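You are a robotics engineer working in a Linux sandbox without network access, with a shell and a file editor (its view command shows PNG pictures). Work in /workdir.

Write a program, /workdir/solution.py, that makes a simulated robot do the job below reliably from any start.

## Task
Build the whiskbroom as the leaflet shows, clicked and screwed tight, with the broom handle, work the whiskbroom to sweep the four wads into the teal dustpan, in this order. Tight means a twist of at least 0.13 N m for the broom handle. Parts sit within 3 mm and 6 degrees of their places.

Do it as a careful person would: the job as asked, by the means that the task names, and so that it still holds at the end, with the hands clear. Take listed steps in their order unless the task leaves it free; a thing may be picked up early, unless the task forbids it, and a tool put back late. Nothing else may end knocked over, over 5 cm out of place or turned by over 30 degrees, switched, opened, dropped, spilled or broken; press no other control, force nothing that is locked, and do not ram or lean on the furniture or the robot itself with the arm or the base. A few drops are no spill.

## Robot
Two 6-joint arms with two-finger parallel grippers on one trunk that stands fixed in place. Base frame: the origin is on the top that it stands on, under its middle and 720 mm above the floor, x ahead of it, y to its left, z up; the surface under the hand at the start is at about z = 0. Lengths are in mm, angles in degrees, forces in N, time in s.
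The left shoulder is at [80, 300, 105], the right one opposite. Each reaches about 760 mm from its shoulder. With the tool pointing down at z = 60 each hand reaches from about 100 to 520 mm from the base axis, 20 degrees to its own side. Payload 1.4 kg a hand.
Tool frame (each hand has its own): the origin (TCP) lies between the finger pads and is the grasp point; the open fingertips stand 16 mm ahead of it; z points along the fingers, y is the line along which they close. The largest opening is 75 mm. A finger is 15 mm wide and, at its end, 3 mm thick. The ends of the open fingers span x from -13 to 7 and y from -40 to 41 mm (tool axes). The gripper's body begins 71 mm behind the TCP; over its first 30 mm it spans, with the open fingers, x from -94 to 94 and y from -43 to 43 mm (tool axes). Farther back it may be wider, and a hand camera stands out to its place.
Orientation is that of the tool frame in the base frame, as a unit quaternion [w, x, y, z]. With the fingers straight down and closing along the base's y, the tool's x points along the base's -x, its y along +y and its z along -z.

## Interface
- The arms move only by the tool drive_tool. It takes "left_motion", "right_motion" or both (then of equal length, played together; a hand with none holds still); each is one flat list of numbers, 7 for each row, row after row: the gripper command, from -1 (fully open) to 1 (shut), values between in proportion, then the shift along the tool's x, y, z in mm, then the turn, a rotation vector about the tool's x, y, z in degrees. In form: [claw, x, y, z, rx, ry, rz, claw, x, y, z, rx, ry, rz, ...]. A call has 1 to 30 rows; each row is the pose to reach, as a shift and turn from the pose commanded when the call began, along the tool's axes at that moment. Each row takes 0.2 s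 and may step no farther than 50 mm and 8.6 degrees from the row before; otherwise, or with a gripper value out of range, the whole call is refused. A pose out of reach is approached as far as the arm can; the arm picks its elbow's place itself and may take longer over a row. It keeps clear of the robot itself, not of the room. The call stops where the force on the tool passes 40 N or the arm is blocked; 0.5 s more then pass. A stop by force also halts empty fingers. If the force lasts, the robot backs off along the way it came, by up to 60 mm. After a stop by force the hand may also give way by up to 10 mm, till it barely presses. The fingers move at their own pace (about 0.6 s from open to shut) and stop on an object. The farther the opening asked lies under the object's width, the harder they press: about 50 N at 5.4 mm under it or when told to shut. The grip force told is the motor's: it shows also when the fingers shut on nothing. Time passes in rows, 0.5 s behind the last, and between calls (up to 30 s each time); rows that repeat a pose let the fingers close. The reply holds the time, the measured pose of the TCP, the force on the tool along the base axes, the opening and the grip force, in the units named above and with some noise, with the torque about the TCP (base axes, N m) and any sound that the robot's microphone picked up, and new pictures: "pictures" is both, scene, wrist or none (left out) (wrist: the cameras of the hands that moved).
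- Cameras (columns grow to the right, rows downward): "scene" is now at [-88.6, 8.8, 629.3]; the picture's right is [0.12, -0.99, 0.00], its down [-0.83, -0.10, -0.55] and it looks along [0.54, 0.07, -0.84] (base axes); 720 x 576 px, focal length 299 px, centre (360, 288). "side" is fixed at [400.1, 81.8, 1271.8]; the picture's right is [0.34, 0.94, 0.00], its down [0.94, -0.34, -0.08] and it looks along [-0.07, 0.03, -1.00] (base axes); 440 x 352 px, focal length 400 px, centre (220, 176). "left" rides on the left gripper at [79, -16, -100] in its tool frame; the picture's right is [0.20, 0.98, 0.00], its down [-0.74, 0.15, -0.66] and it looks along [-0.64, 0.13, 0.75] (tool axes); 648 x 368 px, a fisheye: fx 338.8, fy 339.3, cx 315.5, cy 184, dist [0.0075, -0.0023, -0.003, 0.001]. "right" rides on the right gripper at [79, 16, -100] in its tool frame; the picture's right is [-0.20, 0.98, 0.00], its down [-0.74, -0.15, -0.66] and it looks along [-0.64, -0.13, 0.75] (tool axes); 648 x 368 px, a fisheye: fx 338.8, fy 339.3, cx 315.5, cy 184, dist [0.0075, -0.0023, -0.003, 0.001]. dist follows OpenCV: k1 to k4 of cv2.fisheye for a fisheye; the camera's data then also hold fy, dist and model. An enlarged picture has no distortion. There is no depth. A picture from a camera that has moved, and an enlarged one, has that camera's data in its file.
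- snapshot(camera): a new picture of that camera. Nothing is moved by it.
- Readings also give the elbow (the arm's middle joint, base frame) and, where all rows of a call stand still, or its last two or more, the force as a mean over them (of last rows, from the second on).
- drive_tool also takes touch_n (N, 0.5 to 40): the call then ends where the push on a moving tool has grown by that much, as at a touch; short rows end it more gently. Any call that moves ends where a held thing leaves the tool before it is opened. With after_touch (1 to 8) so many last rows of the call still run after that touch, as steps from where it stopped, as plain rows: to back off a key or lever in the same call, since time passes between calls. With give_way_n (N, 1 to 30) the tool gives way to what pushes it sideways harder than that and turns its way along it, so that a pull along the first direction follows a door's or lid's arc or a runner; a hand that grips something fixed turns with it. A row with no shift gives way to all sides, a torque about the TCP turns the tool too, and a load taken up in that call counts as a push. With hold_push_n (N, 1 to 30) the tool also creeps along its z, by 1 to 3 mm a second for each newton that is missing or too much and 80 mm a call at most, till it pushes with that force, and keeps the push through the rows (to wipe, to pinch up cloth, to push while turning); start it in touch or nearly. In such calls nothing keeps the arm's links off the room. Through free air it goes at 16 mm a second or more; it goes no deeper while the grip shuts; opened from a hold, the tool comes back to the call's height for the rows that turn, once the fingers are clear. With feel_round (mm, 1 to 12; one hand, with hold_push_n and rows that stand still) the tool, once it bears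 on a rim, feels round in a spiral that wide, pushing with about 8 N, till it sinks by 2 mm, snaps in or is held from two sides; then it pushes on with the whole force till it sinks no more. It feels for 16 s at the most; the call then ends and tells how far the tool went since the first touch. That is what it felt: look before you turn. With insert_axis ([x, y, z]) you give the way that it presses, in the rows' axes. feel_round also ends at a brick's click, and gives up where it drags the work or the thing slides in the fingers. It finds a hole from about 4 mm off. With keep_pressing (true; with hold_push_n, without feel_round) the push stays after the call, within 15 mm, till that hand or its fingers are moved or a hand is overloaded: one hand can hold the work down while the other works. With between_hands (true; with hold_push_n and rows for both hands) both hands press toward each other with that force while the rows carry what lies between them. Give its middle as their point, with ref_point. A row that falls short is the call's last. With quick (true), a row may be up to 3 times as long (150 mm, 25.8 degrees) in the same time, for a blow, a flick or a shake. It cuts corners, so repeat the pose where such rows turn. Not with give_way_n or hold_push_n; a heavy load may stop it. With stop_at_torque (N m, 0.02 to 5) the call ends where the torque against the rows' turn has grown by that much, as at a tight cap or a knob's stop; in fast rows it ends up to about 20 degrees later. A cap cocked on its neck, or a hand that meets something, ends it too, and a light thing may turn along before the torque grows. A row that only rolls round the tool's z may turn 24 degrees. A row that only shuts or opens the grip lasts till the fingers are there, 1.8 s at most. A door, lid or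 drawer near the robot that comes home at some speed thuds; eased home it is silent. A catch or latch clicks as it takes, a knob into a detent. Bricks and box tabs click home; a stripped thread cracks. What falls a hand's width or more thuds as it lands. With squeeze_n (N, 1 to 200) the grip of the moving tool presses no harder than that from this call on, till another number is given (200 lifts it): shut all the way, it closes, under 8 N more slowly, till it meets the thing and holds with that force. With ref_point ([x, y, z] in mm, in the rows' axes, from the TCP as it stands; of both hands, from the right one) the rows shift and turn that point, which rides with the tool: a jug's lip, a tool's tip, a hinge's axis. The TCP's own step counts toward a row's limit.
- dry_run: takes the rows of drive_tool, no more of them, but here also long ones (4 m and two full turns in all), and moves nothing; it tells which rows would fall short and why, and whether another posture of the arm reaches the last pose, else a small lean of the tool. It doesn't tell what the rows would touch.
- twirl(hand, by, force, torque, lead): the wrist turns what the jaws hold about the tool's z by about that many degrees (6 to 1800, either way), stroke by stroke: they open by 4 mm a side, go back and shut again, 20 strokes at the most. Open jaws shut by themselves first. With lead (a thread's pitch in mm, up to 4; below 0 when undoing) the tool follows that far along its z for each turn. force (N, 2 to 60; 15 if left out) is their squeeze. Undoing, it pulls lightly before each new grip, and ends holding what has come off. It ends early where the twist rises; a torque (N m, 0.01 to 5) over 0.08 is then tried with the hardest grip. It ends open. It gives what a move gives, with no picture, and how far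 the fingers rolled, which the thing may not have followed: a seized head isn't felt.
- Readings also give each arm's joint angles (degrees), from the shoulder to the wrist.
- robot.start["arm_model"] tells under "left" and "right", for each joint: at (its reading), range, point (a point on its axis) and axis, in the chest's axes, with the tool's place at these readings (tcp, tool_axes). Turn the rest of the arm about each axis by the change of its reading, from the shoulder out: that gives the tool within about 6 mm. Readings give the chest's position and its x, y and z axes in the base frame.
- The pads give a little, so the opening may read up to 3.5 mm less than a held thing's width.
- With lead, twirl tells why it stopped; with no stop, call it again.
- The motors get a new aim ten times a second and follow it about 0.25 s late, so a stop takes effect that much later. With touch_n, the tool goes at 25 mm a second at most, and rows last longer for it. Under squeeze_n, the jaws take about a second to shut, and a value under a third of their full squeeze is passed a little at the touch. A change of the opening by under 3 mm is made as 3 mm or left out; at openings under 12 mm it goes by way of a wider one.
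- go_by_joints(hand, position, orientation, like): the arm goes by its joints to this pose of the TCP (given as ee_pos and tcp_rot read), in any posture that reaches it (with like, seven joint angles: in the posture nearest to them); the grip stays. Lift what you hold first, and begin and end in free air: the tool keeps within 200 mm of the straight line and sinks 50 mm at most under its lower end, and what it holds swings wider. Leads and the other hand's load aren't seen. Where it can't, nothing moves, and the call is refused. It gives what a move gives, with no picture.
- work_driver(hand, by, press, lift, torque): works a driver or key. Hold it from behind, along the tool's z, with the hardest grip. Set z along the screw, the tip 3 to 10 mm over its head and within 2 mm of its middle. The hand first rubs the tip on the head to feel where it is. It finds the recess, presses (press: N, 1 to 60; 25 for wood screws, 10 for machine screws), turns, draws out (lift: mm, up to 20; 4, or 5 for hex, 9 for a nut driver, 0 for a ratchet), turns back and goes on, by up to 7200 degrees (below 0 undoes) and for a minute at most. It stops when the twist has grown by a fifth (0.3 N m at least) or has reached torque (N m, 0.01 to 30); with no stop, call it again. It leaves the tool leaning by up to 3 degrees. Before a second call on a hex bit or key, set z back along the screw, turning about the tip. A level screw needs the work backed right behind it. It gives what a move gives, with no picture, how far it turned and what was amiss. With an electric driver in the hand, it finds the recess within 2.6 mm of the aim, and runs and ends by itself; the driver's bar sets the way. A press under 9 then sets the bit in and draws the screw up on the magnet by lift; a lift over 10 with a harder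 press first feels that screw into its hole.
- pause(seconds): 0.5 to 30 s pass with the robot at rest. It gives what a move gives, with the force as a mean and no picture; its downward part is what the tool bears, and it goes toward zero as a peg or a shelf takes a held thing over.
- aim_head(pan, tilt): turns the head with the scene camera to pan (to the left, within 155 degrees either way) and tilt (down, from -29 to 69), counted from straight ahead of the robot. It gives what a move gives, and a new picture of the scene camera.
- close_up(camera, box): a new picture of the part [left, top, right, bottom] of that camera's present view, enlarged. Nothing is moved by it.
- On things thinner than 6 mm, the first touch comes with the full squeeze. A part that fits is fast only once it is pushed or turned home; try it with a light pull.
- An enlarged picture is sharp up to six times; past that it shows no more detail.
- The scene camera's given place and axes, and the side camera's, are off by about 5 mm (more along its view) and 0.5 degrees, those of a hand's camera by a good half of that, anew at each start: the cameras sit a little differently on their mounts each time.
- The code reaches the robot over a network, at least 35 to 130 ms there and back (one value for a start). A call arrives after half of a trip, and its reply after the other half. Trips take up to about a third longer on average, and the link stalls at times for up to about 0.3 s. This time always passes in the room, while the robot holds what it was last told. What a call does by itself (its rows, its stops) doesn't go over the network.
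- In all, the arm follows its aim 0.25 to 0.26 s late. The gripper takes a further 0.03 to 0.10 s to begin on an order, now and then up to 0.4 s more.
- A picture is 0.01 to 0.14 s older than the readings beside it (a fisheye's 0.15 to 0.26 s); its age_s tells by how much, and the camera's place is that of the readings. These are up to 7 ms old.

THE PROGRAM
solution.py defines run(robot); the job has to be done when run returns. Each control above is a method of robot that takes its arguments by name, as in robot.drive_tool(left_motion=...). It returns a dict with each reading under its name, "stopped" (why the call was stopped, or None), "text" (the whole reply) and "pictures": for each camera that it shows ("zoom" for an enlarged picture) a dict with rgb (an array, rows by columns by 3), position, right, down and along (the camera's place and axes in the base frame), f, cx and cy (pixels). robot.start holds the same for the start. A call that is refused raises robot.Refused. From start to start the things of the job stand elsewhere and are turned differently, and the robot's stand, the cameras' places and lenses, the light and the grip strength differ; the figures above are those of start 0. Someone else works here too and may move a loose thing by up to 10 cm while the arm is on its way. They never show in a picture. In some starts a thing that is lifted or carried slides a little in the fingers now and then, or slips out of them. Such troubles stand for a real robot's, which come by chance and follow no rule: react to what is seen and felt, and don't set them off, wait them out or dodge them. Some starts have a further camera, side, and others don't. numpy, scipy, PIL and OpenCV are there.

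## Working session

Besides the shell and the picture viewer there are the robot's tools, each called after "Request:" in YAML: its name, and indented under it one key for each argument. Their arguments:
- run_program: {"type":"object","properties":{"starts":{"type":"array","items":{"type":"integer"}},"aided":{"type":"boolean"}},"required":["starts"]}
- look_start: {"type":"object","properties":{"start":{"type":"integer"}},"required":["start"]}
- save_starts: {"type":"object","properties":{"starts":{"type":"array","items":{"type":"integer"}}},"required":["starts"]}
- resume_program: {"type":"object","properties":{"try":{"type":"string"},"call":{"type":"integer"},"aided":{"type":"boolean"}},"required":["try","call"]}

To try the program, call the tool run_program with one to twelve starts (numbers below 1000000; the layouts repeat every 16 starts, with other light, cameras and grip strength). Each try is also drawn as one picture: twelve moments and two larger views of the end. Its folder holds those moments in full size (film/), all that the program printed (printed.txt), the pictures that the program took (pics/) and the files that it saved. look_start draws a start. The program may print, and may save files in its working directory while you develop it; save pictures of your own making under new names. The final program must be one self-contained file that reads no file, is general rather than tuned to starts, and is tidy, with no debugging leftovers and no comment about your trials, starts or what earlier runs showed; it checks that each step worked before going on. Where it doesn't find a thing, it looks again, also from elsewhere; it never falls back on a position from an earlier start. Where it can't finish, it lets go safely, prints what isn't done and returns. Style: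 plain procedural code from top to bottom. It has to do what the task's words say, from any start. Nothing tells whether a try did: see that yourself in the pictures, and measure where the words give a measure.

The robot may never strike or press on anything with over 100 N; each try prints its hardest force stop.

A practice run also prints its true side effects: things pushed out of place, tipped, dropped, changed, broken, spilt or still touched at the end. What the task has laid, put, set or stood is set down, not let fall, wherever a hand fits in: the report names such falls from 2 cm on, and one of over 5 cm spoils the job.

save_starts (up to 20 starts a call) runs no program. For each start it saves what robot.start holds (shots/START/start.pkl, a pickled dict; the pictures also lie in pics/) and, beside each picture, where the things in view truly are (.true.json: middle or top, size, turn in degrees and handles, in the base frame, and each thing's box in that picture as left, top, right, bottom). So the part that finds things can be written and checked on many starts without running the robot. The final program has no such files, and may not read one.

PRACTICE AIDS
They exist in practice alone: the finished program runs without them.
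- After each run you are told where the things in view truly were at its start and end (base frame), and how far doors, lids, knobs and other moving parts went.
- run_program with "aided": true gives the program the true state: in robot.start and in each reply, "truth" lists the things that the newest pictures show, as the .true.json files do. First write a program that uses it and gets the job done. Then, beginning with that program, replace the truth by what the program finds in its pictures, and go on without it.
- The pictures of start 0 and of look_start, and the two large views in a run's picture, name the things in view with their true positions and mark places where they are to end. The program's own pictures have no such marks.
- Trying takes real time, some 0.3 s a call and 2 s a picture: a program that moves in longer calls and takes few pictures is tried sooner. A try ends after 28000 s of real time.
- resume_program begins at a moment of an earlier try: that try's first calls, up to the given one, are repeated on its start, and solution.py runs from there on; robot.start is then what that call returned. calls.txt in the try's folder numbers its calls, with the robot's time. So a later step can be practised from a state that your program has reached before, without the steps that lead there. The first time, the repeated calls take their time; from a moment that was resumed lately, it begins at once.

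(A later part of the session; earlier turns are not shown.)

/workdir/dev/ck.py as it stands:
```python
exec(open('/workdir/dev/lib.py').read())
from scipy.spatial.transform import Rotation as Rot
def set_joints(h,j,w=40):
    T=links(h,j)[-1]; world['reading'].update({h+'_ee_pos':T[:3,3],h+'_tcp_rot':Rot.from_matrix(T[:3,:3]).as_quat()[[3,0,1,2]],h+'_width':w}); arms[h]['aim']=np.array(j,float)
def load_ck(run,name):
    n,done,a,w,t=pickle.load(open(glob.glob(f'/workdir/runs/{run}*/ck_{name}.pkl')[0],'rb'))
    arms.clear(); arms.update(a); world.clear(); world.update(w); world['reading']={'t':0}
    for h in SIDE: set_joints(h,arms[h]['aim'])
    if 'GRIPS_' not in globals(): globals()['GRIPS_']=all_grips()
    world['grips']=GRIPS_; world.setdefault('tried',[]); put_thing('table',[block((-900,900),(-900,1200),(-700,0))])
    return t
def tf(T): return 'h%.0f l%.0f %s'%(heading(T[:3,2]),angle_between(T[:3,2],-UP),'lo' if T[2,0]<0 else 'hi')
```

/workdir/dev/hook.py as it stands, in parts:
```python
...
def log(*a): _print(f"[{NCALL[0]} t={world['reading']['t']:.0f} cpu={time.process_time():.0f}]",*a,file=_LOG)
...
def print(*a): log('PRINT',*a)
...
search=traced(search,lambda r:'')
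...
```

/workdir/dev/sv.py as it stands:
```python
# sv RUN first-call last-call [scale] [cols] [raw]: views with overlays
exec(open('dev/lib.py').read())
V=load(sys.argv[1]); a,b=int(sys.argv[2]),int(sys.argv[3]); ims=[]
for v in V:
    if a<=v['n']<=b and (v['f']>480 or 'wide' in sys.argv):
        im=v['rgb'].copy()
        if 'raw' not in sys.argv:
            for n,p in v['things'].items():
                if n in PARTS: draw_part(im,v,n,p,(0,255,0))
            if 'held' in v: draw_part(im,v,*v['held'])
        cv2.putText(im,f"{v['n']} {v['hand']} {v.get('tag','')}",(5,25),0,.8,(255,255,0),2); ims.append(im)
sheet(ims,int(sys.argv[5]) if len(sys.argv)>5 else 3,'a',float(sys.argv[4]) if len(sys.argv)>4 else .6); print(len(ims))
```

View /workdir/v/a.png

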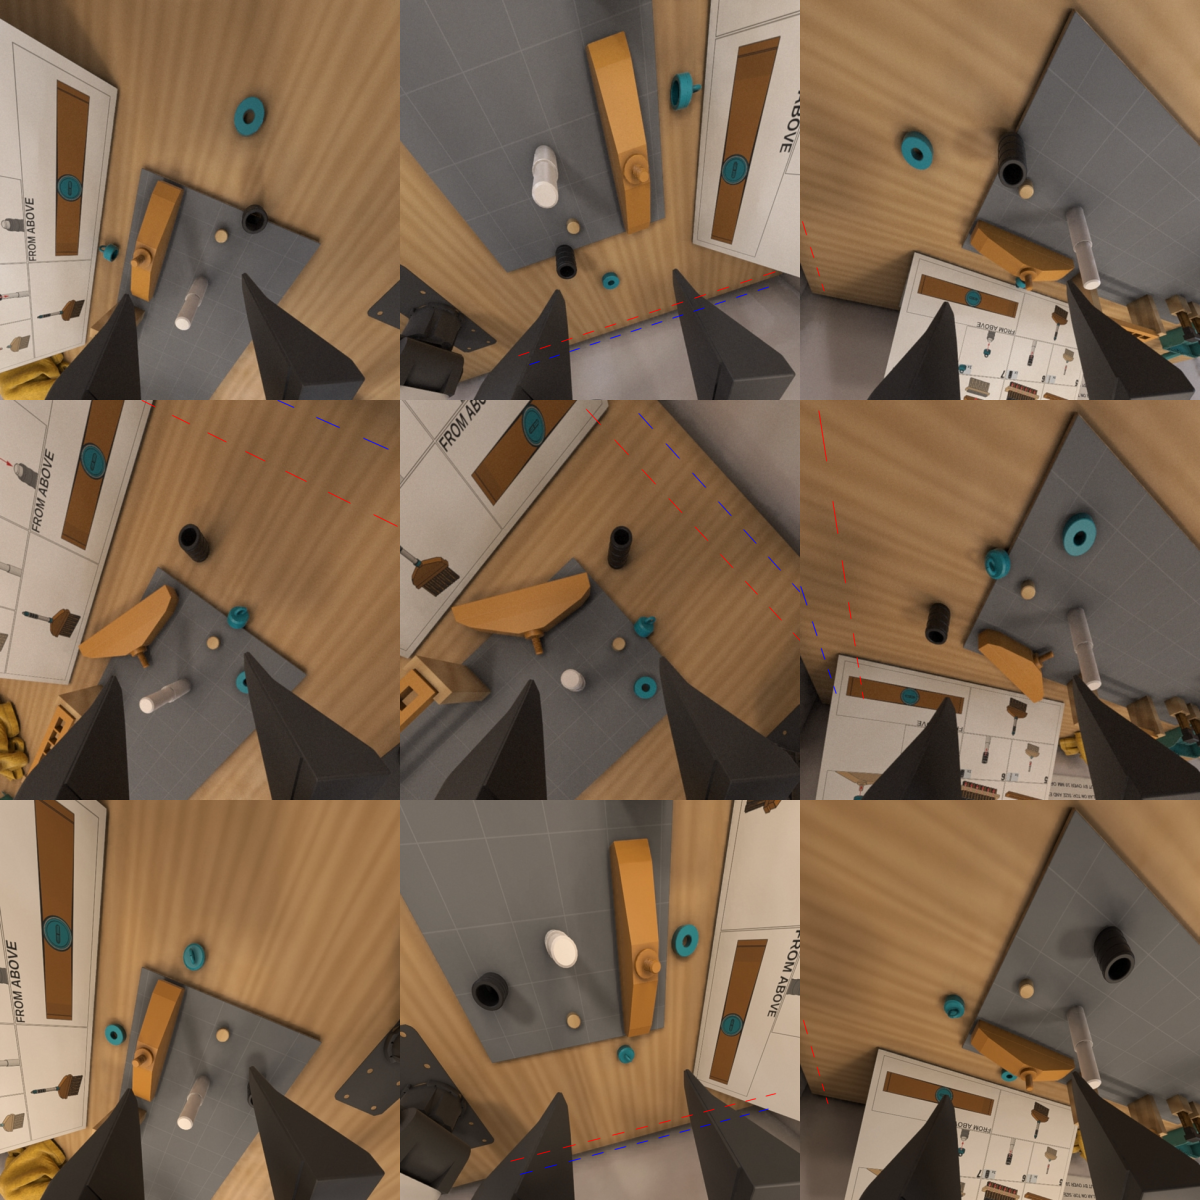

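```bash
cd /workdir && python dev/sv.py 038_start178 588 617 0.5 3 raw wide; cat dev/lib.py | head -50; cat dev/sz.py; cat dev/hook.py
```

```text
9
import sys,pickle,glob,json,time,os
import numpy as np
np.set_printoptions(precision=2,suppress=True,linewidth=170)
for _f in sorted(glob.glob('/workdir/src/*.py')): exec(compile(open(_f).read(),_f,'exec'))
exec(open('/workdir/dev/draw.py').read())
# sz RUN x,y,z radius n1,n2,... [size] [cols]: zoomed views raw+overlay
exec(open('dev/lib.py').read())
V=load(sys.argv[1]); p=np.array(eval(sys.argv[2]),float); r=float(sys.argv[3]); ns=eval('['+sys.argv[4]+']'); S=int(sys.argv[5]) if len(sys.argv)>5 else 300; ims=[]
for v in V:
    if v['n'] in ns:
        im=v['rgb'].copy(); k=S/2/(r*v['f']/length(p-v['camera'][:3,3])); c=project(v,p)
        a=cv2.warpAffine(im,np.array([[k,0,S/2-k*(c[0]-.5)-.5],[0,k,S/2-k*(c[1]-.5)-.5]]),(S,S),flags=cv2.INTER_CUBIC)
        w=dict(v,f=v['f']*k,centre=(v['centre']-c)*k+S/2); b=a.copy()
        for n,q in v['things'].items():
            if n in PARTS: draw_part(b,w,n,q,(0,255,0))
        if 'held' in v: draw_part(b,w,*v['held'])
        cv2.putText(a,f"{v['n']} {v['hand']}",(5,20),0,.6,(255,255,0),2); ims+=[a]+([] if 'raw' in sys.argv else [b])
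sheet(ims,int(sys.argv[6]) if len(sys.argv)>6 else 4,'a')
import pickle, time, traceback, resource
_LOG=open('log.txt','w',buffering=1); VIEWS=[]; NCALL=[0]; TRUTH={}; SEEN=set(); FORCES=[]
np.set_printoptions(precision=2,suppress=True,linewidth=170)
import builtins; _print=builtins.print
def log(*a): _print(f"[{NCALL[0]} t={world['reading']['t']:.0f} cpu={time.process_time():.0f}]",*a,file=_LOG)
_take=take_picture
def take_picture(*a,**k):
    v=_take(*a,**k); VIEWS.append(v); v['n']=NCALL[0]
    v['jpg']=cv2.imencode('.jpg',v['rgb'],[1,97,cv2.IMWRITE_JPEG_SAMPLING_FACTOR,cv2.IMWRITE_JPEG_SAMPLING_FACTOR_444])[1]
    if len(VIEWS)>16 and not any(VIEWS[-17] is s for s in world.get('survey',[])):
        for key in('log','rgb','tones','warmth'): VIEWS[-17].pop(key,None)
    v['things']={k:t['pose'] for k,t in world['things'].items()}; v['calibration']=arms[v['hand']]['calibration'].copy(); return v
_call=call
def call(control,**k):
    NCALL[0]+=1
    r=_call(control,**k)
    for t in r.get('truth') or []: TRUTH[t['name']+(str(round(t['centre'][0]/60))+str(round(t['centre'][1]/30)) if 'tuft' in t['name'] else '')]=t
    for key in r:
        if key not in SEEN and not SEEN.add(key) and key not in world['robot'].start and 'times; it has' not in key and 'joints allow' not in key and 'mean force' not in key and key not in('truth',): log('KEY',key,str(r[key])[:300])
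    for line in r.get('text','').split('\n'):
        if control!='close_up' and not line.startswith(('t:','left_','right_','chest','head','left ','right ','heard','stop')) and line.strip() and line[:25] not in SEEN:
            log('TEXT',line[:200])
            if 'sound' not in line and 'click' not in line: SEEN.add(line[:25])
    if control=='drive_tool':
        for h in SIDE:
            if h+'_motion' in k: FORCES.append((h,NCALL[0],arms[h]['aim'].copy(),k[h+'_motion'][-7:],read_joints(h),r[h+'_force'],r[h+'_moment'],r.get('stopped')))
    if r.get('heard'): log('HEARD',r['heard'])
    if r.get('stopped'): log('STOP',r['stopped'][:110],[read_joints(h).round() for h in SIDE if h+'_motion' in k])
    return r
def dump():
    out=[{k:x for k,x in v.items() if k not in('log','rgb','tones','warmth')} for v in VIEWS]
    pickle.dump({'views':out,'forces':FORCES,'truth':TRUTH,'last':{k:v for k,v in world['reading'].items() if k!='pictures'},'arms':arms,'world':{k:v for k,v in world.items() if k not in('robot','reading','grips','survey')},'start':{k:v for k,v in world['robot'].start.items() if k!='pictures'}},open('data.pkl','wb'))
DONE=[]
def checkpoint(name):
    DONE.append(name); call('pause',seconds=0.5)
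    pickle.dump((NCALL[0],DONE,arms,{k:v for k,v in world.items() if k not in('robot','reading','grips','survey')},TRUTH),open(f'ck_{name.replace(" ","")}.pkl','wb')); log('CHECKPOINT',name,resource.getrusage(0).ru_maxrss//1024,'MB',time.strftime('%H:%M'))
def todo(name): return name not in DONE
def run(robot):
    if RESUME:
        import base64,zlib
        NCALL[0],done,a,w,t=pickle.loads(zlib.decompress(base64.b64decode(RESUME))); DONE.extend(done); arms.update(a); world.update(w); TRUTH.update(t)
        for h in SIDE: arms[h].setdefault('troubles',0); arms[h].setdefault('lag',np.zeros(6)); arms[h].setdefault('pull',np.zeros(6))
        world.setdefault('put on',None); world.setdefault('tried',[]); world.setdefault('last seen',{}); world.setdefault('searches',0); world.setdefault('in holder',set())
        world.update(heard='',robot=robot,reading=robot.start,grips=all_grips())
    try: experiment(robot)
    except Exception: log(traceback.format_exc()); _print('ERROR')
    dump()
def true_at(name):
    b=TRUTH['bristle bar']; return carry(inverse(shift(*b['centre'][:2],0)@turn_z(b['yaw']+90)),TRUTH[name]['centre'])

def traced(f,show=lambda r:r):
    def g(*a,**k):
        r=f(*a,**k); log(f.__name__,*[x for x in a if isinstance(x,str)],show(r)); return r
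    g.__name__=f.__name__
    return g
def tf(T): return 'h%.0f l%.0f %s'%(heading(T[:3,2]),angle_between(T[:3,2],-UP),'lo' if T[2,0]<0 else 'hi')
plan_move=traced(plan_move,lambda r:(tf(r[0]),r[1],r[2][:3,3].round(),r[3]))
best_pose=traced(best_pose,lambda r:(r[0][:3,3].round(1),'tilt',round(angle_between(r[0][:3,2],UP)),'yaw',round(heading(r[0][:3,0])),round(r[1],2)))
_ch=check_hold
def check_hold(hand,views):
    a=held_pose(hand); r=_ch(hand,views)
    for v in views: v['held']=held(hand)
    log('check_hold',change_between(a,held_pose(hand)).round(1),'at',held_pose(hand)[:3,3].round(1),'share %.2f'%r,[round(float(v.get('share',-1)),2) for v in views]); return r
_st=settle
def settle(hand,start,goal,point,within,**k):
    n=NCALL[0]; r=_st(hand,start,goal,point,within,**k); log('settle',NCALL[0]-n,(carry(tool_now(hand),point)-carry(goal,point)).round(1),change_between(goal,tool_now(hand))[3:].round(1)); return r
take=traced(take,lambda r:[opening(h) for h in SIDE])
def F(h): return np.array(world['reading'][h+'_force'])
def M(h): return np.array(world['reading'][h+'_moment'])
def text(): return world['reading']['text']

def tr(name):
    t=TRUTH[name]; return true_at(name).round(1),'yaw',t['yaw']-TRUTH['bristle bar']['yaw'],'tilt',t['tilt'],'bar',TRUTH['bristle bar']['centre'],TRUTH['bristle bar']['tilt']

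def print(*a): log('PRINT',*a)
FULL={'shoulder':'broom shoulder','sleeve':'grip sleeve','collar':'broom collar','cap':'hanging cap','handle':'broom handle'}
height_seen=traced(height_seen,lambda r:(r if r is None else round(r,1),M('right')[2]))
search=traced(search,lambda r:'')
set_down=traced(set_down,lambda r:'')
```

View /workdir/v/a.png

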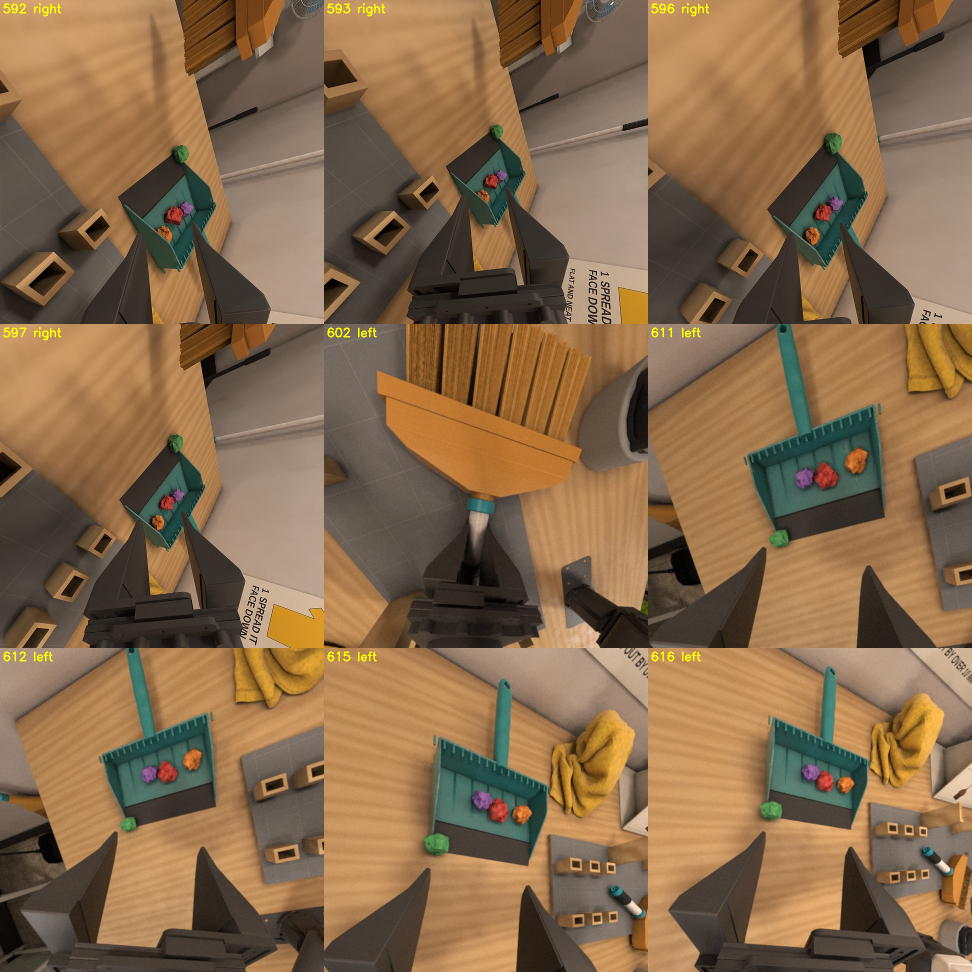

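```bash
cd /workdir && cat dev/e10.py; for r in runs/036* runs/037* runs/038*; do echo == $r; grep "survey_wads\|plan_stroke\|move_dustpan" $r/log.txt | sed -e 's/.*survey_wads \([a-z]*\).*\], ((\[/\1 /' -e 's/.*plan_stroke/  stroke/' | cut -c1-150; done; cat dev/o2.py
```

```text
BAR0=[None]
def true_at(name):
    if BAR0[0] is None:
        b=TRUTH.setdefault('bar0',TRUTH['bristle bar']); BAR0[0]=shift(*b['centre'][:2],0)@turn_z(b['yaw']+90)
    return carry(inverse(BAR0[0]),TRUTH[name]['centre'])
def show_wads(r):
    out=[]
    for n in WADS+['dustpan']:
        k='teal dustpan' if n=='dustpan' else n.replace('amber','orange').replace(' ',' tissue ')
        if k in TRUTH and n in world['things']: out.append((true_at(k)-pose_of(n)[:3,3])[:2].round())
    return r,out,(wad_places().round(),work_left(wad_places()),pose_of('dustpan')[:2,3].round(),round(heading(pose_of('dustpan')[:3,0]))) if r else ''
survey_wads=traced(survey_wads,show_wads)
plan_stroke=traced(plan_stroke,lambda S:S if S is None else [(p[:3,3].round(),round(heading(p[:3,0]))) for p in S[::16]])
move_dustpan=traced(move_dustpan); put_aside=traced(put_aside); get_clear=traced(get_clear); push=traced(push)
_tb=take_broom
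def take_broom():
    _tb(); checkpoint('broom')
def experiment(robot):
    try:
        if todo('ready'):
            begin(robot); get_ready(); checkpoint('ready')
        if 'bristle bar' in TRUTH: true_at('bristle bar')
        for name in ORDER:
            if todo(name):
                persist(add_part,name)
                if name in FULL and FULL[name] in TRUTH: log('TRUTH',name,tr(FULL[name]))
                checkpoint(name)
        if world['built']: finish_broom()
        persist(sweep_wads); log('ALL DONE')
    except Trouble as trouble:
        log('GAVE UP',trouble)
    withdraw()
== runs/036_start128
== runs/036_start130
== runs/036_start131
[612 t=1093 cpu=90] survey_wads left (True, [array([2., 3.]), array([-1.,  1.]), array([0., 1.]), array([3., 2.]), array([-0.,  0.])], (array([-75.+20
[645 t=1140 cpu=95] survey_wads left (True, [array([1., 1.]), array([-2., -1.]), array([-1.,  0.]), array([3., 1.]), array([2., 1.])], (array([-73.+20
[676 t=1183 cpu=99] survey_wads left (True, [array([1., 1.]), array([-5., -2.]), array([-1.,  0.]), array([2., 1.]), array([2., 0.])], (array([-74.+20
[706 t=1224 cpu=103] survey_wads left (True, [array([1., 1.]), array([-5., -2.]), array([-1.,  0.]), array([3., 1.]), array([ 1., -1.])], (array([-74.
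[737 t=1266 cpu=107] survey_wads left (True, [array([1., 1.]), array([-5., -2.]), array([-1.,  0.]), array([2., 1.]), array([ 2., -0.])], (array([-74.
[763 t=1309 cpu=111] move_dustpan None
[773 t=1327 cpu=112] survey_wads left (True, [array([3., 1.]), array([-1.,  0.]), array([1., 1.]), array([4., 2.]), array([0., 0.])], (array([210.+28.
  stroke [(array([-202.,  449.,    4.]), -11), (array([-76., 440.,   4.]), 2), (array([ 69., 445.,  14.]), 2)]
[797 t=1390 cpu=116] survey_wads right (True, [array([-1., -2.]), array([ 0., -2.]), array([-4., -9.]), array([ 1., -1.]), array([0., 0.])], (array([4
[817 t=1432 cpu=119] survey_wads left (True, [array([1., 1.]), array([1., 0.]), array([2., 0.]), array([3., 1.]), array([ 5., -2.])], (array([38.+16.j
== runs/036_start137
== runs/036_start139
[789 t=1370 cpu=113] survey_wads left (True, [array([-1.,  2.]), array([-5.,  2.]), array([-1.,  1.]), array([-2., -1.]), array([-2.,  1.])], (array([
  stroke [(array([-230.,  415.,    4.]), 2), (array([-110.,  418.,    4.]), 5), (array([ 46., 433.,  14.]), 5)]
[815 t=1435 cpu=117] survey_wads right (True, [array([ 0., -1.]), array([-1., -0.]), array([-2.,  2.]), array([-1.,  1.]), array([-2.,  2.])], (array(
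  stroke [(array([-75., 542.,   4.]), -33), (array([-57., 439.,   6.]), -6), (array([ 46., 433.,  14.]), 5)]
[825 t=1460 cpu=120] survey_wads right (True, [array([-0., -1.]), array([-2., -0.]), array([-102.,    1.]), array([-1.,  1.]), array([-2.,  2.])], (ar
[844 t=1498 cpu=123] survey_wads left (True, [array([1., 1.]), array([-0.,  3.]), array([-2.,  1.]), array([0., 3.]), array([-0.,  1.])], (array([43.+
== runs/036_start141
== runs/037_start160
[628 t=1170 cpu=143] survey_wads left (True, [array([-3.,  2.]), array([-4.,  1.]), array([-5.,  1.]), array([-1.,  0.]), array([-5.,  0.])], (array([
[653 t=1210 cpu=147] move_dustpan None
[663 t=1224 cpu=149] survey_wads left (True, [array([-2.,  1.]), array([-5.,  0.]), array([-4.,  1.]), array([-2.,  1.]), array([-3.,  2.])], (array([
  stroke [(array([-222.,  448.,    4.]), 1), (array([-109.,  444.,    4.]), 1), (array([ 36., 445.,  14.]), 0)]
[689 t=1291 cpu=154] survey_wads right (True, [array([-3., -0.]), array([-4., -1.]), array([-7., -7.]), array([-4., -2.]), array([-3.,  2.])], (array(
[708 t=1332 cpu=160] survey_wads left (True, [array([4., 0.]), array([2., 0.]), array([ 1., -2.]), array([2., 1.]), array([ 3., -0.])], (array([47.+51
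== runs/037_start161
[652 t=1255 cpu=133] survey_wads left (True, [array([2., 2.]), array([-1.,  2.]), array([-0.,  1.]), array([3., 2.]), array([-0.,  1.])], (array([177.
  stroke [(array([-195.,  456.,    4.]), 2), (array([-87., 458.,   4.]), 1), (array([ 68., 460.,  14.]), 0)]
[676 t=1321 cpu=139] survey_wads right (True, [array([-4., -7.]), array([-3., -6.]), array([ -7., -23.]), array([ -3., -10.]), array([-0., -2.])], (ar
[695 t=1367 cpu=143] survey_wads left (True, [array([3., 3.]), array([2., 1.]), array([3., 0.]), array([4., 2.]), array([ 4., -0.])], (array([41.+19.j
== runs/037_start162
== runs/037_start165
[616 t=1155 cpu=127] survey_wads left (True, [array([1., 2.]), array([-4., -0.]), array([-1.,  0.]), array([-1., -0.]), array([-3.,  1.])], (array([20
  stroke [(array([-216.,  436.,    4.]), 15), (array([-112.,  453.,    4.]), 2), (array([ 45., 447.,  14.]), -8)]
[644 t=1222 cpu=135] survey_wads right (True, [array([2., 5.]), array([-1.,  2.]), array([-3., -8.]), array([-0., -0.]), array([0., 2.])], (array([17.
[664 t=1263 cpu=138] survey_wads left (True, [array([2., 3.]), array([1., 1.]), array([ 3., -0.]), array([3., 1.]), array([ 4., -0.])], (array([14.+46
== runs/037_start166
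== runs/037_start167
[573 t=1100 cpu=113] survey_wads left (True, [array([1., 4.]), array([-1.,  1.]), array([-1.,  2.]), array([3., 3.]), array([-0., -0.])], (array([173.
  stroke [(array([-160.,  348.,    4.]), 59), (array([-41., 477.,   8.]), -4), (array([ 43., 470.,  14.]), -14)]
[598 t=1168 cpu=119] survey_wads right (True, [array([-1., -7.]), array([-2., -9.]), array([ -6., -18.]), array([2., 2.]), array([-2.,  1.])], (array(
  stroke [(array([-223.,  514.,    4.]), -1), (array([-106.,  501.,    4.]), -9), (array([ 45., 469.,  14.]), -14)]
[608 t=1198 cpu=123] survey_wads right (True, [array([ -5., -13.]), array([-13., -14.]), array([ -6., -16.]), array([-5., -9.]), array([-1., -0.])], (
[628 t=1242 cpu=127] survey_wads left (True, [array([5., 2.]), array([4., 0.]), array([4., 1.]), array([4., 3.]), array([ 4., -0.])], (array([15.+44.j
== runs/037_start169
[655 t=1251 cpu=145] survey_wads left (True, [array([3., 0.]), array([0., 0.]), array([1., 1.]), array([2., 3.]), array([-0.,  0.])], (array([204.+42.
  stroke [(array([-229.,  442.,    4.]), 1), (array([-116.,  440.,    4.]), -1), (array([ 41., 441.,  14.]), -2)]
[680 t=1322 cpu=151] survey_wads right (True, [array([-1., -1.]), array([-1., -3.]), array([-7., -9.]), array([-2., -4.]), array([-1.,  1.])], (array(
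[699 t=1362 cpu=154] survey_wads left (True, [array([4., 1.]), array([2., 1.]), array([2., 1.]), array([3., 0.]), array([ 2., -1.])], (array([42.+30.j
== runs/037_start173
[720 t=1361 cpu=163] survey_wads left (True, [array([1., 2.]), array([-5., -1.]), array([-1.,  0.]), array([1., 1.]), array([ 1., -1.])], (array([105.
[747 t=1406 cpu=167] move_dustpan None
[756 t=1419 cpu=168] survey_wads left (True, [array([2., 1.]), array([-3., -0.]), array([-1., -0.]), array([2., 1.]), array([-1.,  1.])], (array([190.
  stroke [(array([-209.,  447.,    4.]), 9), (array([-50., 464.,   6.]), 4), (array([ 37., 474.,  14.]), 0)]
[783 t=1483 cpu=175] survey_wads right (True, [array([ -4., -16.]), array([-7., -7.]), array([ -8., -12.]), array([ -7., -12.]), array([-6., -3.])], (
[804 t=1524 cpu=178] survey_wads left (True, [array([4., 3.]), array([1., 2.]), array([1., 2.]), array([2., 3.]), array([-2.,  1.])], (array([41.+71.j
== runs/038_start178
[569 t=1098 cpu=113] survey_wads left (True, [array([ 3., -3.]), array([-6., -1.]), array([-0., -2.]), array([2., 1.]), array([-1., -1.])], (array([19
  stroke [(array([-230.,  431.,    4.]), 25), (array([-112.,  451.,    4.]), -1), (array([ 40., 444.,  14.]), -3)]
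[597 t=1174 cpu=127] survey_wads right (True, [array([-0., -4.]), array([-3., -4.]), array([ -5., -11.]), array([1., 3.]), array([-0.,  1.])], (array(
  stroke None
  stroke None
[616 t=1220 cpu=132] survey_wads left (True, [array([3., 2.]), array([ 1., -0.]), array([1., 1.]), array([3., 0.]), array([ 3., -0.])], (array([ 40.+6
[641 t=1259 cpu=136] move_dustpan None
[650 t=1272 cpu=137] survey_wads left (True, [array([2., 1.]), array([-0., -1.]), array([-1., -1.]), array([-0., -0.]), array([-0.,  0.])], (array([ 4
== runs/038_start180
[660 t=1260 cpu=150] survey_wads left (True, [array([-1., -0.]), array([-2., -1.]), array([-4., -1.]), array([-0.,  1.]), array([-4.,  2.])], (array([
  stroke [(array([-151.,  453.,    4.]), -16), (array([-13., 419.,   4.]), -9), (array([124., 404.,  14.]), -3)]
[685 t=1332 cpu=156] survey_wads right (True, [array([-0., -1.]), array([-1.,  2.]), array([-0.,  4.]), array([-3., -7.]), array([-1.,  1.])], (array(
  stroke [(array([-60., 486.,   5.]), -27), (array([  7., 446.,   8.]), -39), (array([ 75., 405.,  14.]), -50)]
[695 t=1359 cpu=160] survey_wads right (True, [array([-7., -2.]), array([-2.,  2.]), array([-3., -4.]), array([-10.,  -7.]), array([-1.,  1.])], (arra
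[713 t=1397 cpu=163] survey_wads left (True, [array([-4.,  2.]), array([-5.,  2.]), array([-5.,  0.]), array([-4.,  2.]), array([-3.,  1.])], (array([
== runs/038_start182
[659 t=1259 cpu=125] survey_wads left (True, [array([1., 0.]), array([-2., -1.]), array([-2., -1.]), array([ 1., -0.]), array([-3., -1.])], (array([21
  stroke [(array([-200.,  433.,    4.]), 5), (array([-77., 445.,   4.]), 10), (array([ 80., 469.,  14.]), 14)]
[682 t=1328 cpu=133] survey_wads right (True, [array([-2.,  2.]), array([-3.,  0.]), array([ 1., -0.]), array([-4., -4.]), array([-1.,  2.])], (array(
[701 t=1372 cpu=138] survey_wads left (True, [array([1., 3.]), array([1., 1.]), array([3., 2.]), array([0., 3.]), array([4., 0.])], (array([39.+17.j, 
== runs/038_start184
[656 t=1231 cpu=144] survey_wads left (True, [array([3., 2.]), array([1., 2.]), array([1., 2.]), array([4., 2.]), array([3., 3.])], (array([169.+121.j
  stroke [(array([-151.,  353.,    4.]), 57), (array([-52., 506.,   9.]), 10), (array([ 44., 489.,  14.]), -17)]
[682 t=1294 cpu=149] survey_wads right (True, [array([-0., -4.]), array([-2., -6.]), array([-1., -9.]), array([3., 1.]), array([1., 1.])], (array([ 45
  stroke [(array([-204.,  549.,    4.]), -9), (array([-101.,  532.,    4.]), -13), (array([ 46., 491.,  14.]), -17)]
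[692 t=1324 cpu=153] survey_wads right (True, [array([-1., -5.]), array([-2., -5.]), array([-1., -8.]), array([ 0., -3.]), array([1., 1.])], (array([2
[710 t=1362 cpu=161] survey_wads left (True, [array([1., 2.]), array([2., 0.]), array([2., 0.]), array([2., 2.]), array([1., 2.])], (array([28.+22.j, 
== runs/038_start186
[652 t=1232 cpu=154] survey_wads left (True, [array([4., 3.]), array([2., 3.]), array([3., 1.]), array([6., 4.]), array([3., 1.])], (array([165.+132.j
  stroke [(array([-222.,  364.,    4.]), 58), (array([-92., 479.,   4.]), -1), (array([ 55., 467.,  14.]), -15)]
[675 t=1293 cpu=159] survey_wads right (True, [array([4., 3.]), array([ 3., -1.]), array([-1., -7.]), array([ 2., -4.]), array([3., 1.])], (array([165
  stroke None
  stroke [(array([-126.,  341.,    4.]), 66), (array([-57., 476.,   9.]), 22), (array([ 55., 467.,  14.]), -15)]
[688 t=1336 cpu=164] survey_wads right (True, [array([ 0., -7.]), array([-1., -6.]), array([-2., -6.]), array([ 0., -8.]), array([ 2., -0.])], (array(
[707 t=1377 cpu=169] survey_wads left (True, [array([7., 0.]), array([7., 1.]), array([5., 0.]), array([8., 2.]), array([ 6., -0.])], (array([42.+13.j
== runs/038_start188
[732 t=1370 cpu=169] survey_wads left (True, [array([6., 2.]), array([4., 0.]), array([ 4., -0.]), array([6., 0.]), array([ 4., -1.])], (array([241.+6
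  stroke [(array([-234.,  429.,    4.]), 18), (array([-90., 466.,   4.]), 9), (array([ 66., 492.,  14.]), 9)]
[758 t=1438 cpu=176] survey_wads right (True, [array([  3., -15.]), array([ 3., -5.]), array([  1., -11.]), array([ 2., -9.]), array([ 3., -1.])], (ar
[777 t=1480 cpu=179] survey_wads left (True, [array([5., 2.]), array([6., 2.]), array([4., 1.]), array([5., 1.]), array([ 5., -1.])], (array([39.+73.j
== runs/038_start190
[658 t=1240 cpu=146] survey_wads left (True, [array([4., 0.]), array([ 4., -1.]), array([ 3., -1.]), array([6., 2.]), array([ 3., -1.])], (array([197.
  stroke [(array([-188.,  421.,    4.]), 1), (array([-61., 426.,   4.]), -1), (array([ 86., 422.,  14.]), -1)]
[683 t=1302 cpu=152] survey_wads right (True, [array([ 2., -4.]), array([ 3., -3.]), array([ 1., -6.]), array([ 0., -7.]), array([ 4., -1.])], (array(
[702 t=1340 cpu=155] survey_wads left (True, [array([4., 1.]), array([4., 0.]), array([3., 1.]), array([3., 1.]), array([ 3., -1.])], (array([43.+32.j
== runs/038_start191
[821 t=1514 cpu=175] survey_wads left (True, [array([1., 0.]), array([-6., -7.]), array([-0.,  0.]), array([-1., -1.]), array([-1.,  1.])], (array([19
  stroke [(array([-241.,  455.,    4.]), 6), (array([-109.,  460.,    4.]), -4), (array([ 48., 443.,  13.]), -8)]
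[849 t=1587 cpu=182] survey_wads right (True, [array([ 1., -3.]), array([-0., -3.]), array([ 1., -9.]), array([ 1., -2.]), array([1., 1.])], (array([5
[869 t=1632 cpu=186] survey_wads left (True, [array([5., 1.]), array([2., 1.]), array([4., 0.]), array([3., 1.]), array([ 4., -0.])], (array([55.+55.j
exec(open('dev/p8.py').read().split("if __name__")[0])
for s in range(16):
    set_layout(s); put_part('broom',BROOM_IN_JIG); o=''
    def fetch(hand,name,goal):
        global G,o
        tool,w,pose,at,_=plan_move(hand,name,station(pose_of(name),shift(0,0,100 if name=='broom' else 45)),goal); o+=f' {name} {tf(tool)} {at}'; G=inverse(pose_of(name))@tool
        return goal['pose']
    def set_down(hand,pose):
        global o
        if 'held' in arms['left']: o+=f' lay {pose[:3,3].round()} {round(heading(pose[:3,2]))} {tf(tool_for(hand,pose))}'; note_release('left',pose)
        else: put_part('dustpan',pose)
    try:
        if not faces_wads(): move_dustpan()
        take_broom(); del world['things']['broom']; arms['left']['held']='broom',inverse(G); arms['left']['load']=balls(carry(inverse(G),skin(BROOM,9)),0); set_joints('left',PARKED['left'],20)
        o+=simulate(G); arms['left']['taken from']=[]; put_aside('left'); take_broom()
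    except Trouble as e: o+=str(e)
    print(s,o,flush=True)
```

```bash
cd /workdir && python - <<'E'
import glob,re
for r in sorted(glob.glob('runs/03[678]*')):
    L=[l for l in open(r+'/log.txt') if 'survey_wads' in l or 'move_dustpan' in l]
    if not L: continue
    print(r[5:])
    for l in L:
        m=re.search(r'\(array\(\[([^\]]*j[^\]]*)\]',l)
        print('   ',l.split()[4][:1],m.group(1).replace('.','') if m else l[:50].strip())
E
cat dev/p8.py | head -50
```

```text
036_start131
    l -75+206j, -78+280j,  11+165j,  -6+268j
    l -73+202j, -76+276j,  12+162j,  -5+266j
    l -74+203j, -76+274j,  11+163j,  -5+265j
    l -74+203j, -76+274j,  11+162j,  -4+265j
    l -74+202j, -76+273j,  11+162j,  -5+265j
    N [763 t=1309 cpu=111] move_dustpan None
    l 210+28j, 283+40j, 178-60j, 279-33j
    r 40+10j, 49+45j, 39-73j, 44-36j
    l 38+16j, 45+49j, 41-62j, 42-31j
036_start139
    l 202+12j, 284 +1j, 201-58j, 285-58j
    r  46+41j,  48 +5j, 144-88j,  47-42j
    r 43+41j, 46 +5j, 45-79j, 42-39j
    l 43+45j, 47 +9j, 45-69j, 42-37j
037_start160
    l 191-176j, 168-254j,  93-162j, 109-247j
    N [653 t=1210 cpu=147] move_dustpan None
    l 200+51j, 275+26j, 182-44j, 266-31j
    r 46+48j, 52+12j, 47-66j, 47-32j
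    l 47+51j, 51+16j, 48-59j, 47-26j
037_start161
    l 177+52j, 251+59j, 197-40j, 279-27j
    r 39+11j, 43+47j, 38-82j, 46-37j
    l 41+19j, 43+52j, 42-61j, 47-27j
037_start165
    l 202+69j, 265+83j, 210-23j, 266+17j
    r 17+45j, 49+46j, 45-49j, 49-10j
    l 14+46j, 49+47j, 47-39j, 49 -7j
037_start167
    l 173+104j, 245+116j, 187 +35j, 277 +44j
    r  43+29j,  45-10j,  38-50j, 278+42j
    r 13+29j, 17-20j, 33-51j, 37+12j
    l 15+44j, 25 -4j, 33-34j, 38+24j
037_start169
    l 204+42j, 284+60j, 173-50j, 266-13j
    r 41+26j, 40+56j, 35-68j, 43-26j
    l 42+30j, 40+62j, 41-56j, 44-21j
037_start173
    l 105-161j,  97-235j,  17-164j,  14-235j
    N [747 t=1406 cpu=167] move_dustpan None
    l 190+75j, 266+76j, 200-13j, 271 -8j
    r 37+56j, 41+28j, 34-19j, 40-57j
    l 41+71j, 44+32j, 39-10j, 44-46j
038_start178
    l 193+65j, 280+37j, 202-25j, 285-30j
    r  40+58j,  48 +9j,  37-32j, 125-84j
    l  40+65j,  48+14j,  39-18j, 123-86j
    N [641 t=1259 cpu=136] move_dustpan None
    l  40+63j,  49+14j,  40-20j, 125-86j
038_start180
    l 192 -30j, 287 -10j, 180-100j, 292 -77j
    r  49-26j,  42+11j, 180-95j,  46-65j
    r 37-27j, 42+11j, 69 -8j, 39-66j
    l 42-22j, 41+12j, 69 -3j, 41-58j
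038_start182
    l 210+26j, 302+27j, 187-54j, 275-73j
    r 41+14j, 39+47j, 43-37j, 40-79j
    l 39+17j, 38+49j, 42-32j, 42-70j
038_start184
    l 169+121j, 235+128j, 183 +61j, 272 +63j
    r  45+23j,  47-51j,  46-16j, 273+63j
    r 28+15j, 46-50j, 45-15j, 46+42j
    l 28+22j, 47-44j, 46 -7j, 46+48j
038_start186
    l 165+132j, 257+135j, 187 +34j, 276 +67j
    r 165+133j,  43 +40j,  40  +2j,  45 -38j
    r 41 +5j, 34+40j, 11 +4j, 40-40j
    l 42+13j, 36+49j, 12+11j, 41-30j
038_start188
    l 241+61j, 305+49j, 193 -3j, 292-14j
    r 37+57j, 41+31j, 34 -7j, 41-39j
    l 39+73j, 42+37j, 37 +4j, 42-29j
038_start190
    l 197+42j, 292+56j, 195-23j, 253-49j
    r 41+27j, 45+62j, 41-23j, 44-66j
    l 43+32j, 46+66j, 44-16j, 47-58j
038_start191
    l 194+54j, 295+45j, 184-32j, 294 -5j
    r 55+50j, 58+13j, 48-69j, 53-30j
    l 55+55j, 57+18j, 46-60j, 51-27j
exec(open('dev/ck.py').read())
LAY=pickle.load(open('v/lay.pkl','rb'))
def set_layout(s):
    load_ck('027_start100','cap'); T=LAY[s]; b=T['bristle bar']; K=inverse(shift(*b['centre'][:2],0)@turn_z(wrap(b['yaw']+90,180)))
    for h in SIDE:
        c=arms[h]['calibration']; c[:6]=change_between(np.eye(4),K); c[OFFSET]=0; set_joints(h,PARKED[h])
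    put_room('left')
    for k in ("dustpan's space","leaflet's space",'leaflet',*world['built']): world['things'].pop(k,0)
    t=T['teal dustpan']; put_part('dustpan',K@shift(*t['centre'][:2],0)@turn_z(t['yaw']))
    o=np.array(T['orange tissue wad']['centre'])
    for n,d in zip(WADS,((0,0,0),(-85,-5,0),(-5,75,0),(-90,75,0))):
        k=n.replace('amber','orange').replace(' ',' tissue '); c=T[k]['centre'] if k in T else o+d
        put_part(n,K@shift(*c[:2],0))
    return K
def hold_broom(h0,L):
    G=leaning((0,0,170),h0,L)@shift(0,0,-6); arms['left']['held']='broom',inverse(G); arms['left']['load']=balls(carry(inverse(G),skin(BROOM,9)),0); set_joints('left',PARKED['left'],20); return G
def simulate(G):
    out=''
    for k in range(8):
        w=wad_places()
        if work_left(w).sum()==0: return out+' DONE'
        t=time.time(); S=plan_stroke(G)
        if S is None: return out+' NONE %s'%w.round()
        R=inverse(pose_of('dustpan'))@S; m=flat(R[:,:3,3]); h=np.unwrap(np.angle(flat(R[:,:3,0])))
        if ((m[1]-m[0])/np.exp(1j*h[0])).real<0: h+=np.pi
        _,e=push_wads(m[None],h[None],w)
        for n,p in zip(WADS,e[0]): put_part(n,pose_of('dustpan')@shift(p.real,p.imag,0))
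        out+=' [%d in, %.1fs]'%((work_left(e[0])==0).sum(),time.time()-t)
    return out+' MANY'
if __name__=='__main__':
  for h0,L in ((20,66),(5,66)):
    for s in range(16):
        set_layout(s); G=hold_broom(h0,L); print(h0,s,'jig room',round(min(joint_room(rough_joints('left',shift(0,0,z)@BROOM_IN_JIG@G)) for z in (0,100))),simulate(G))
```

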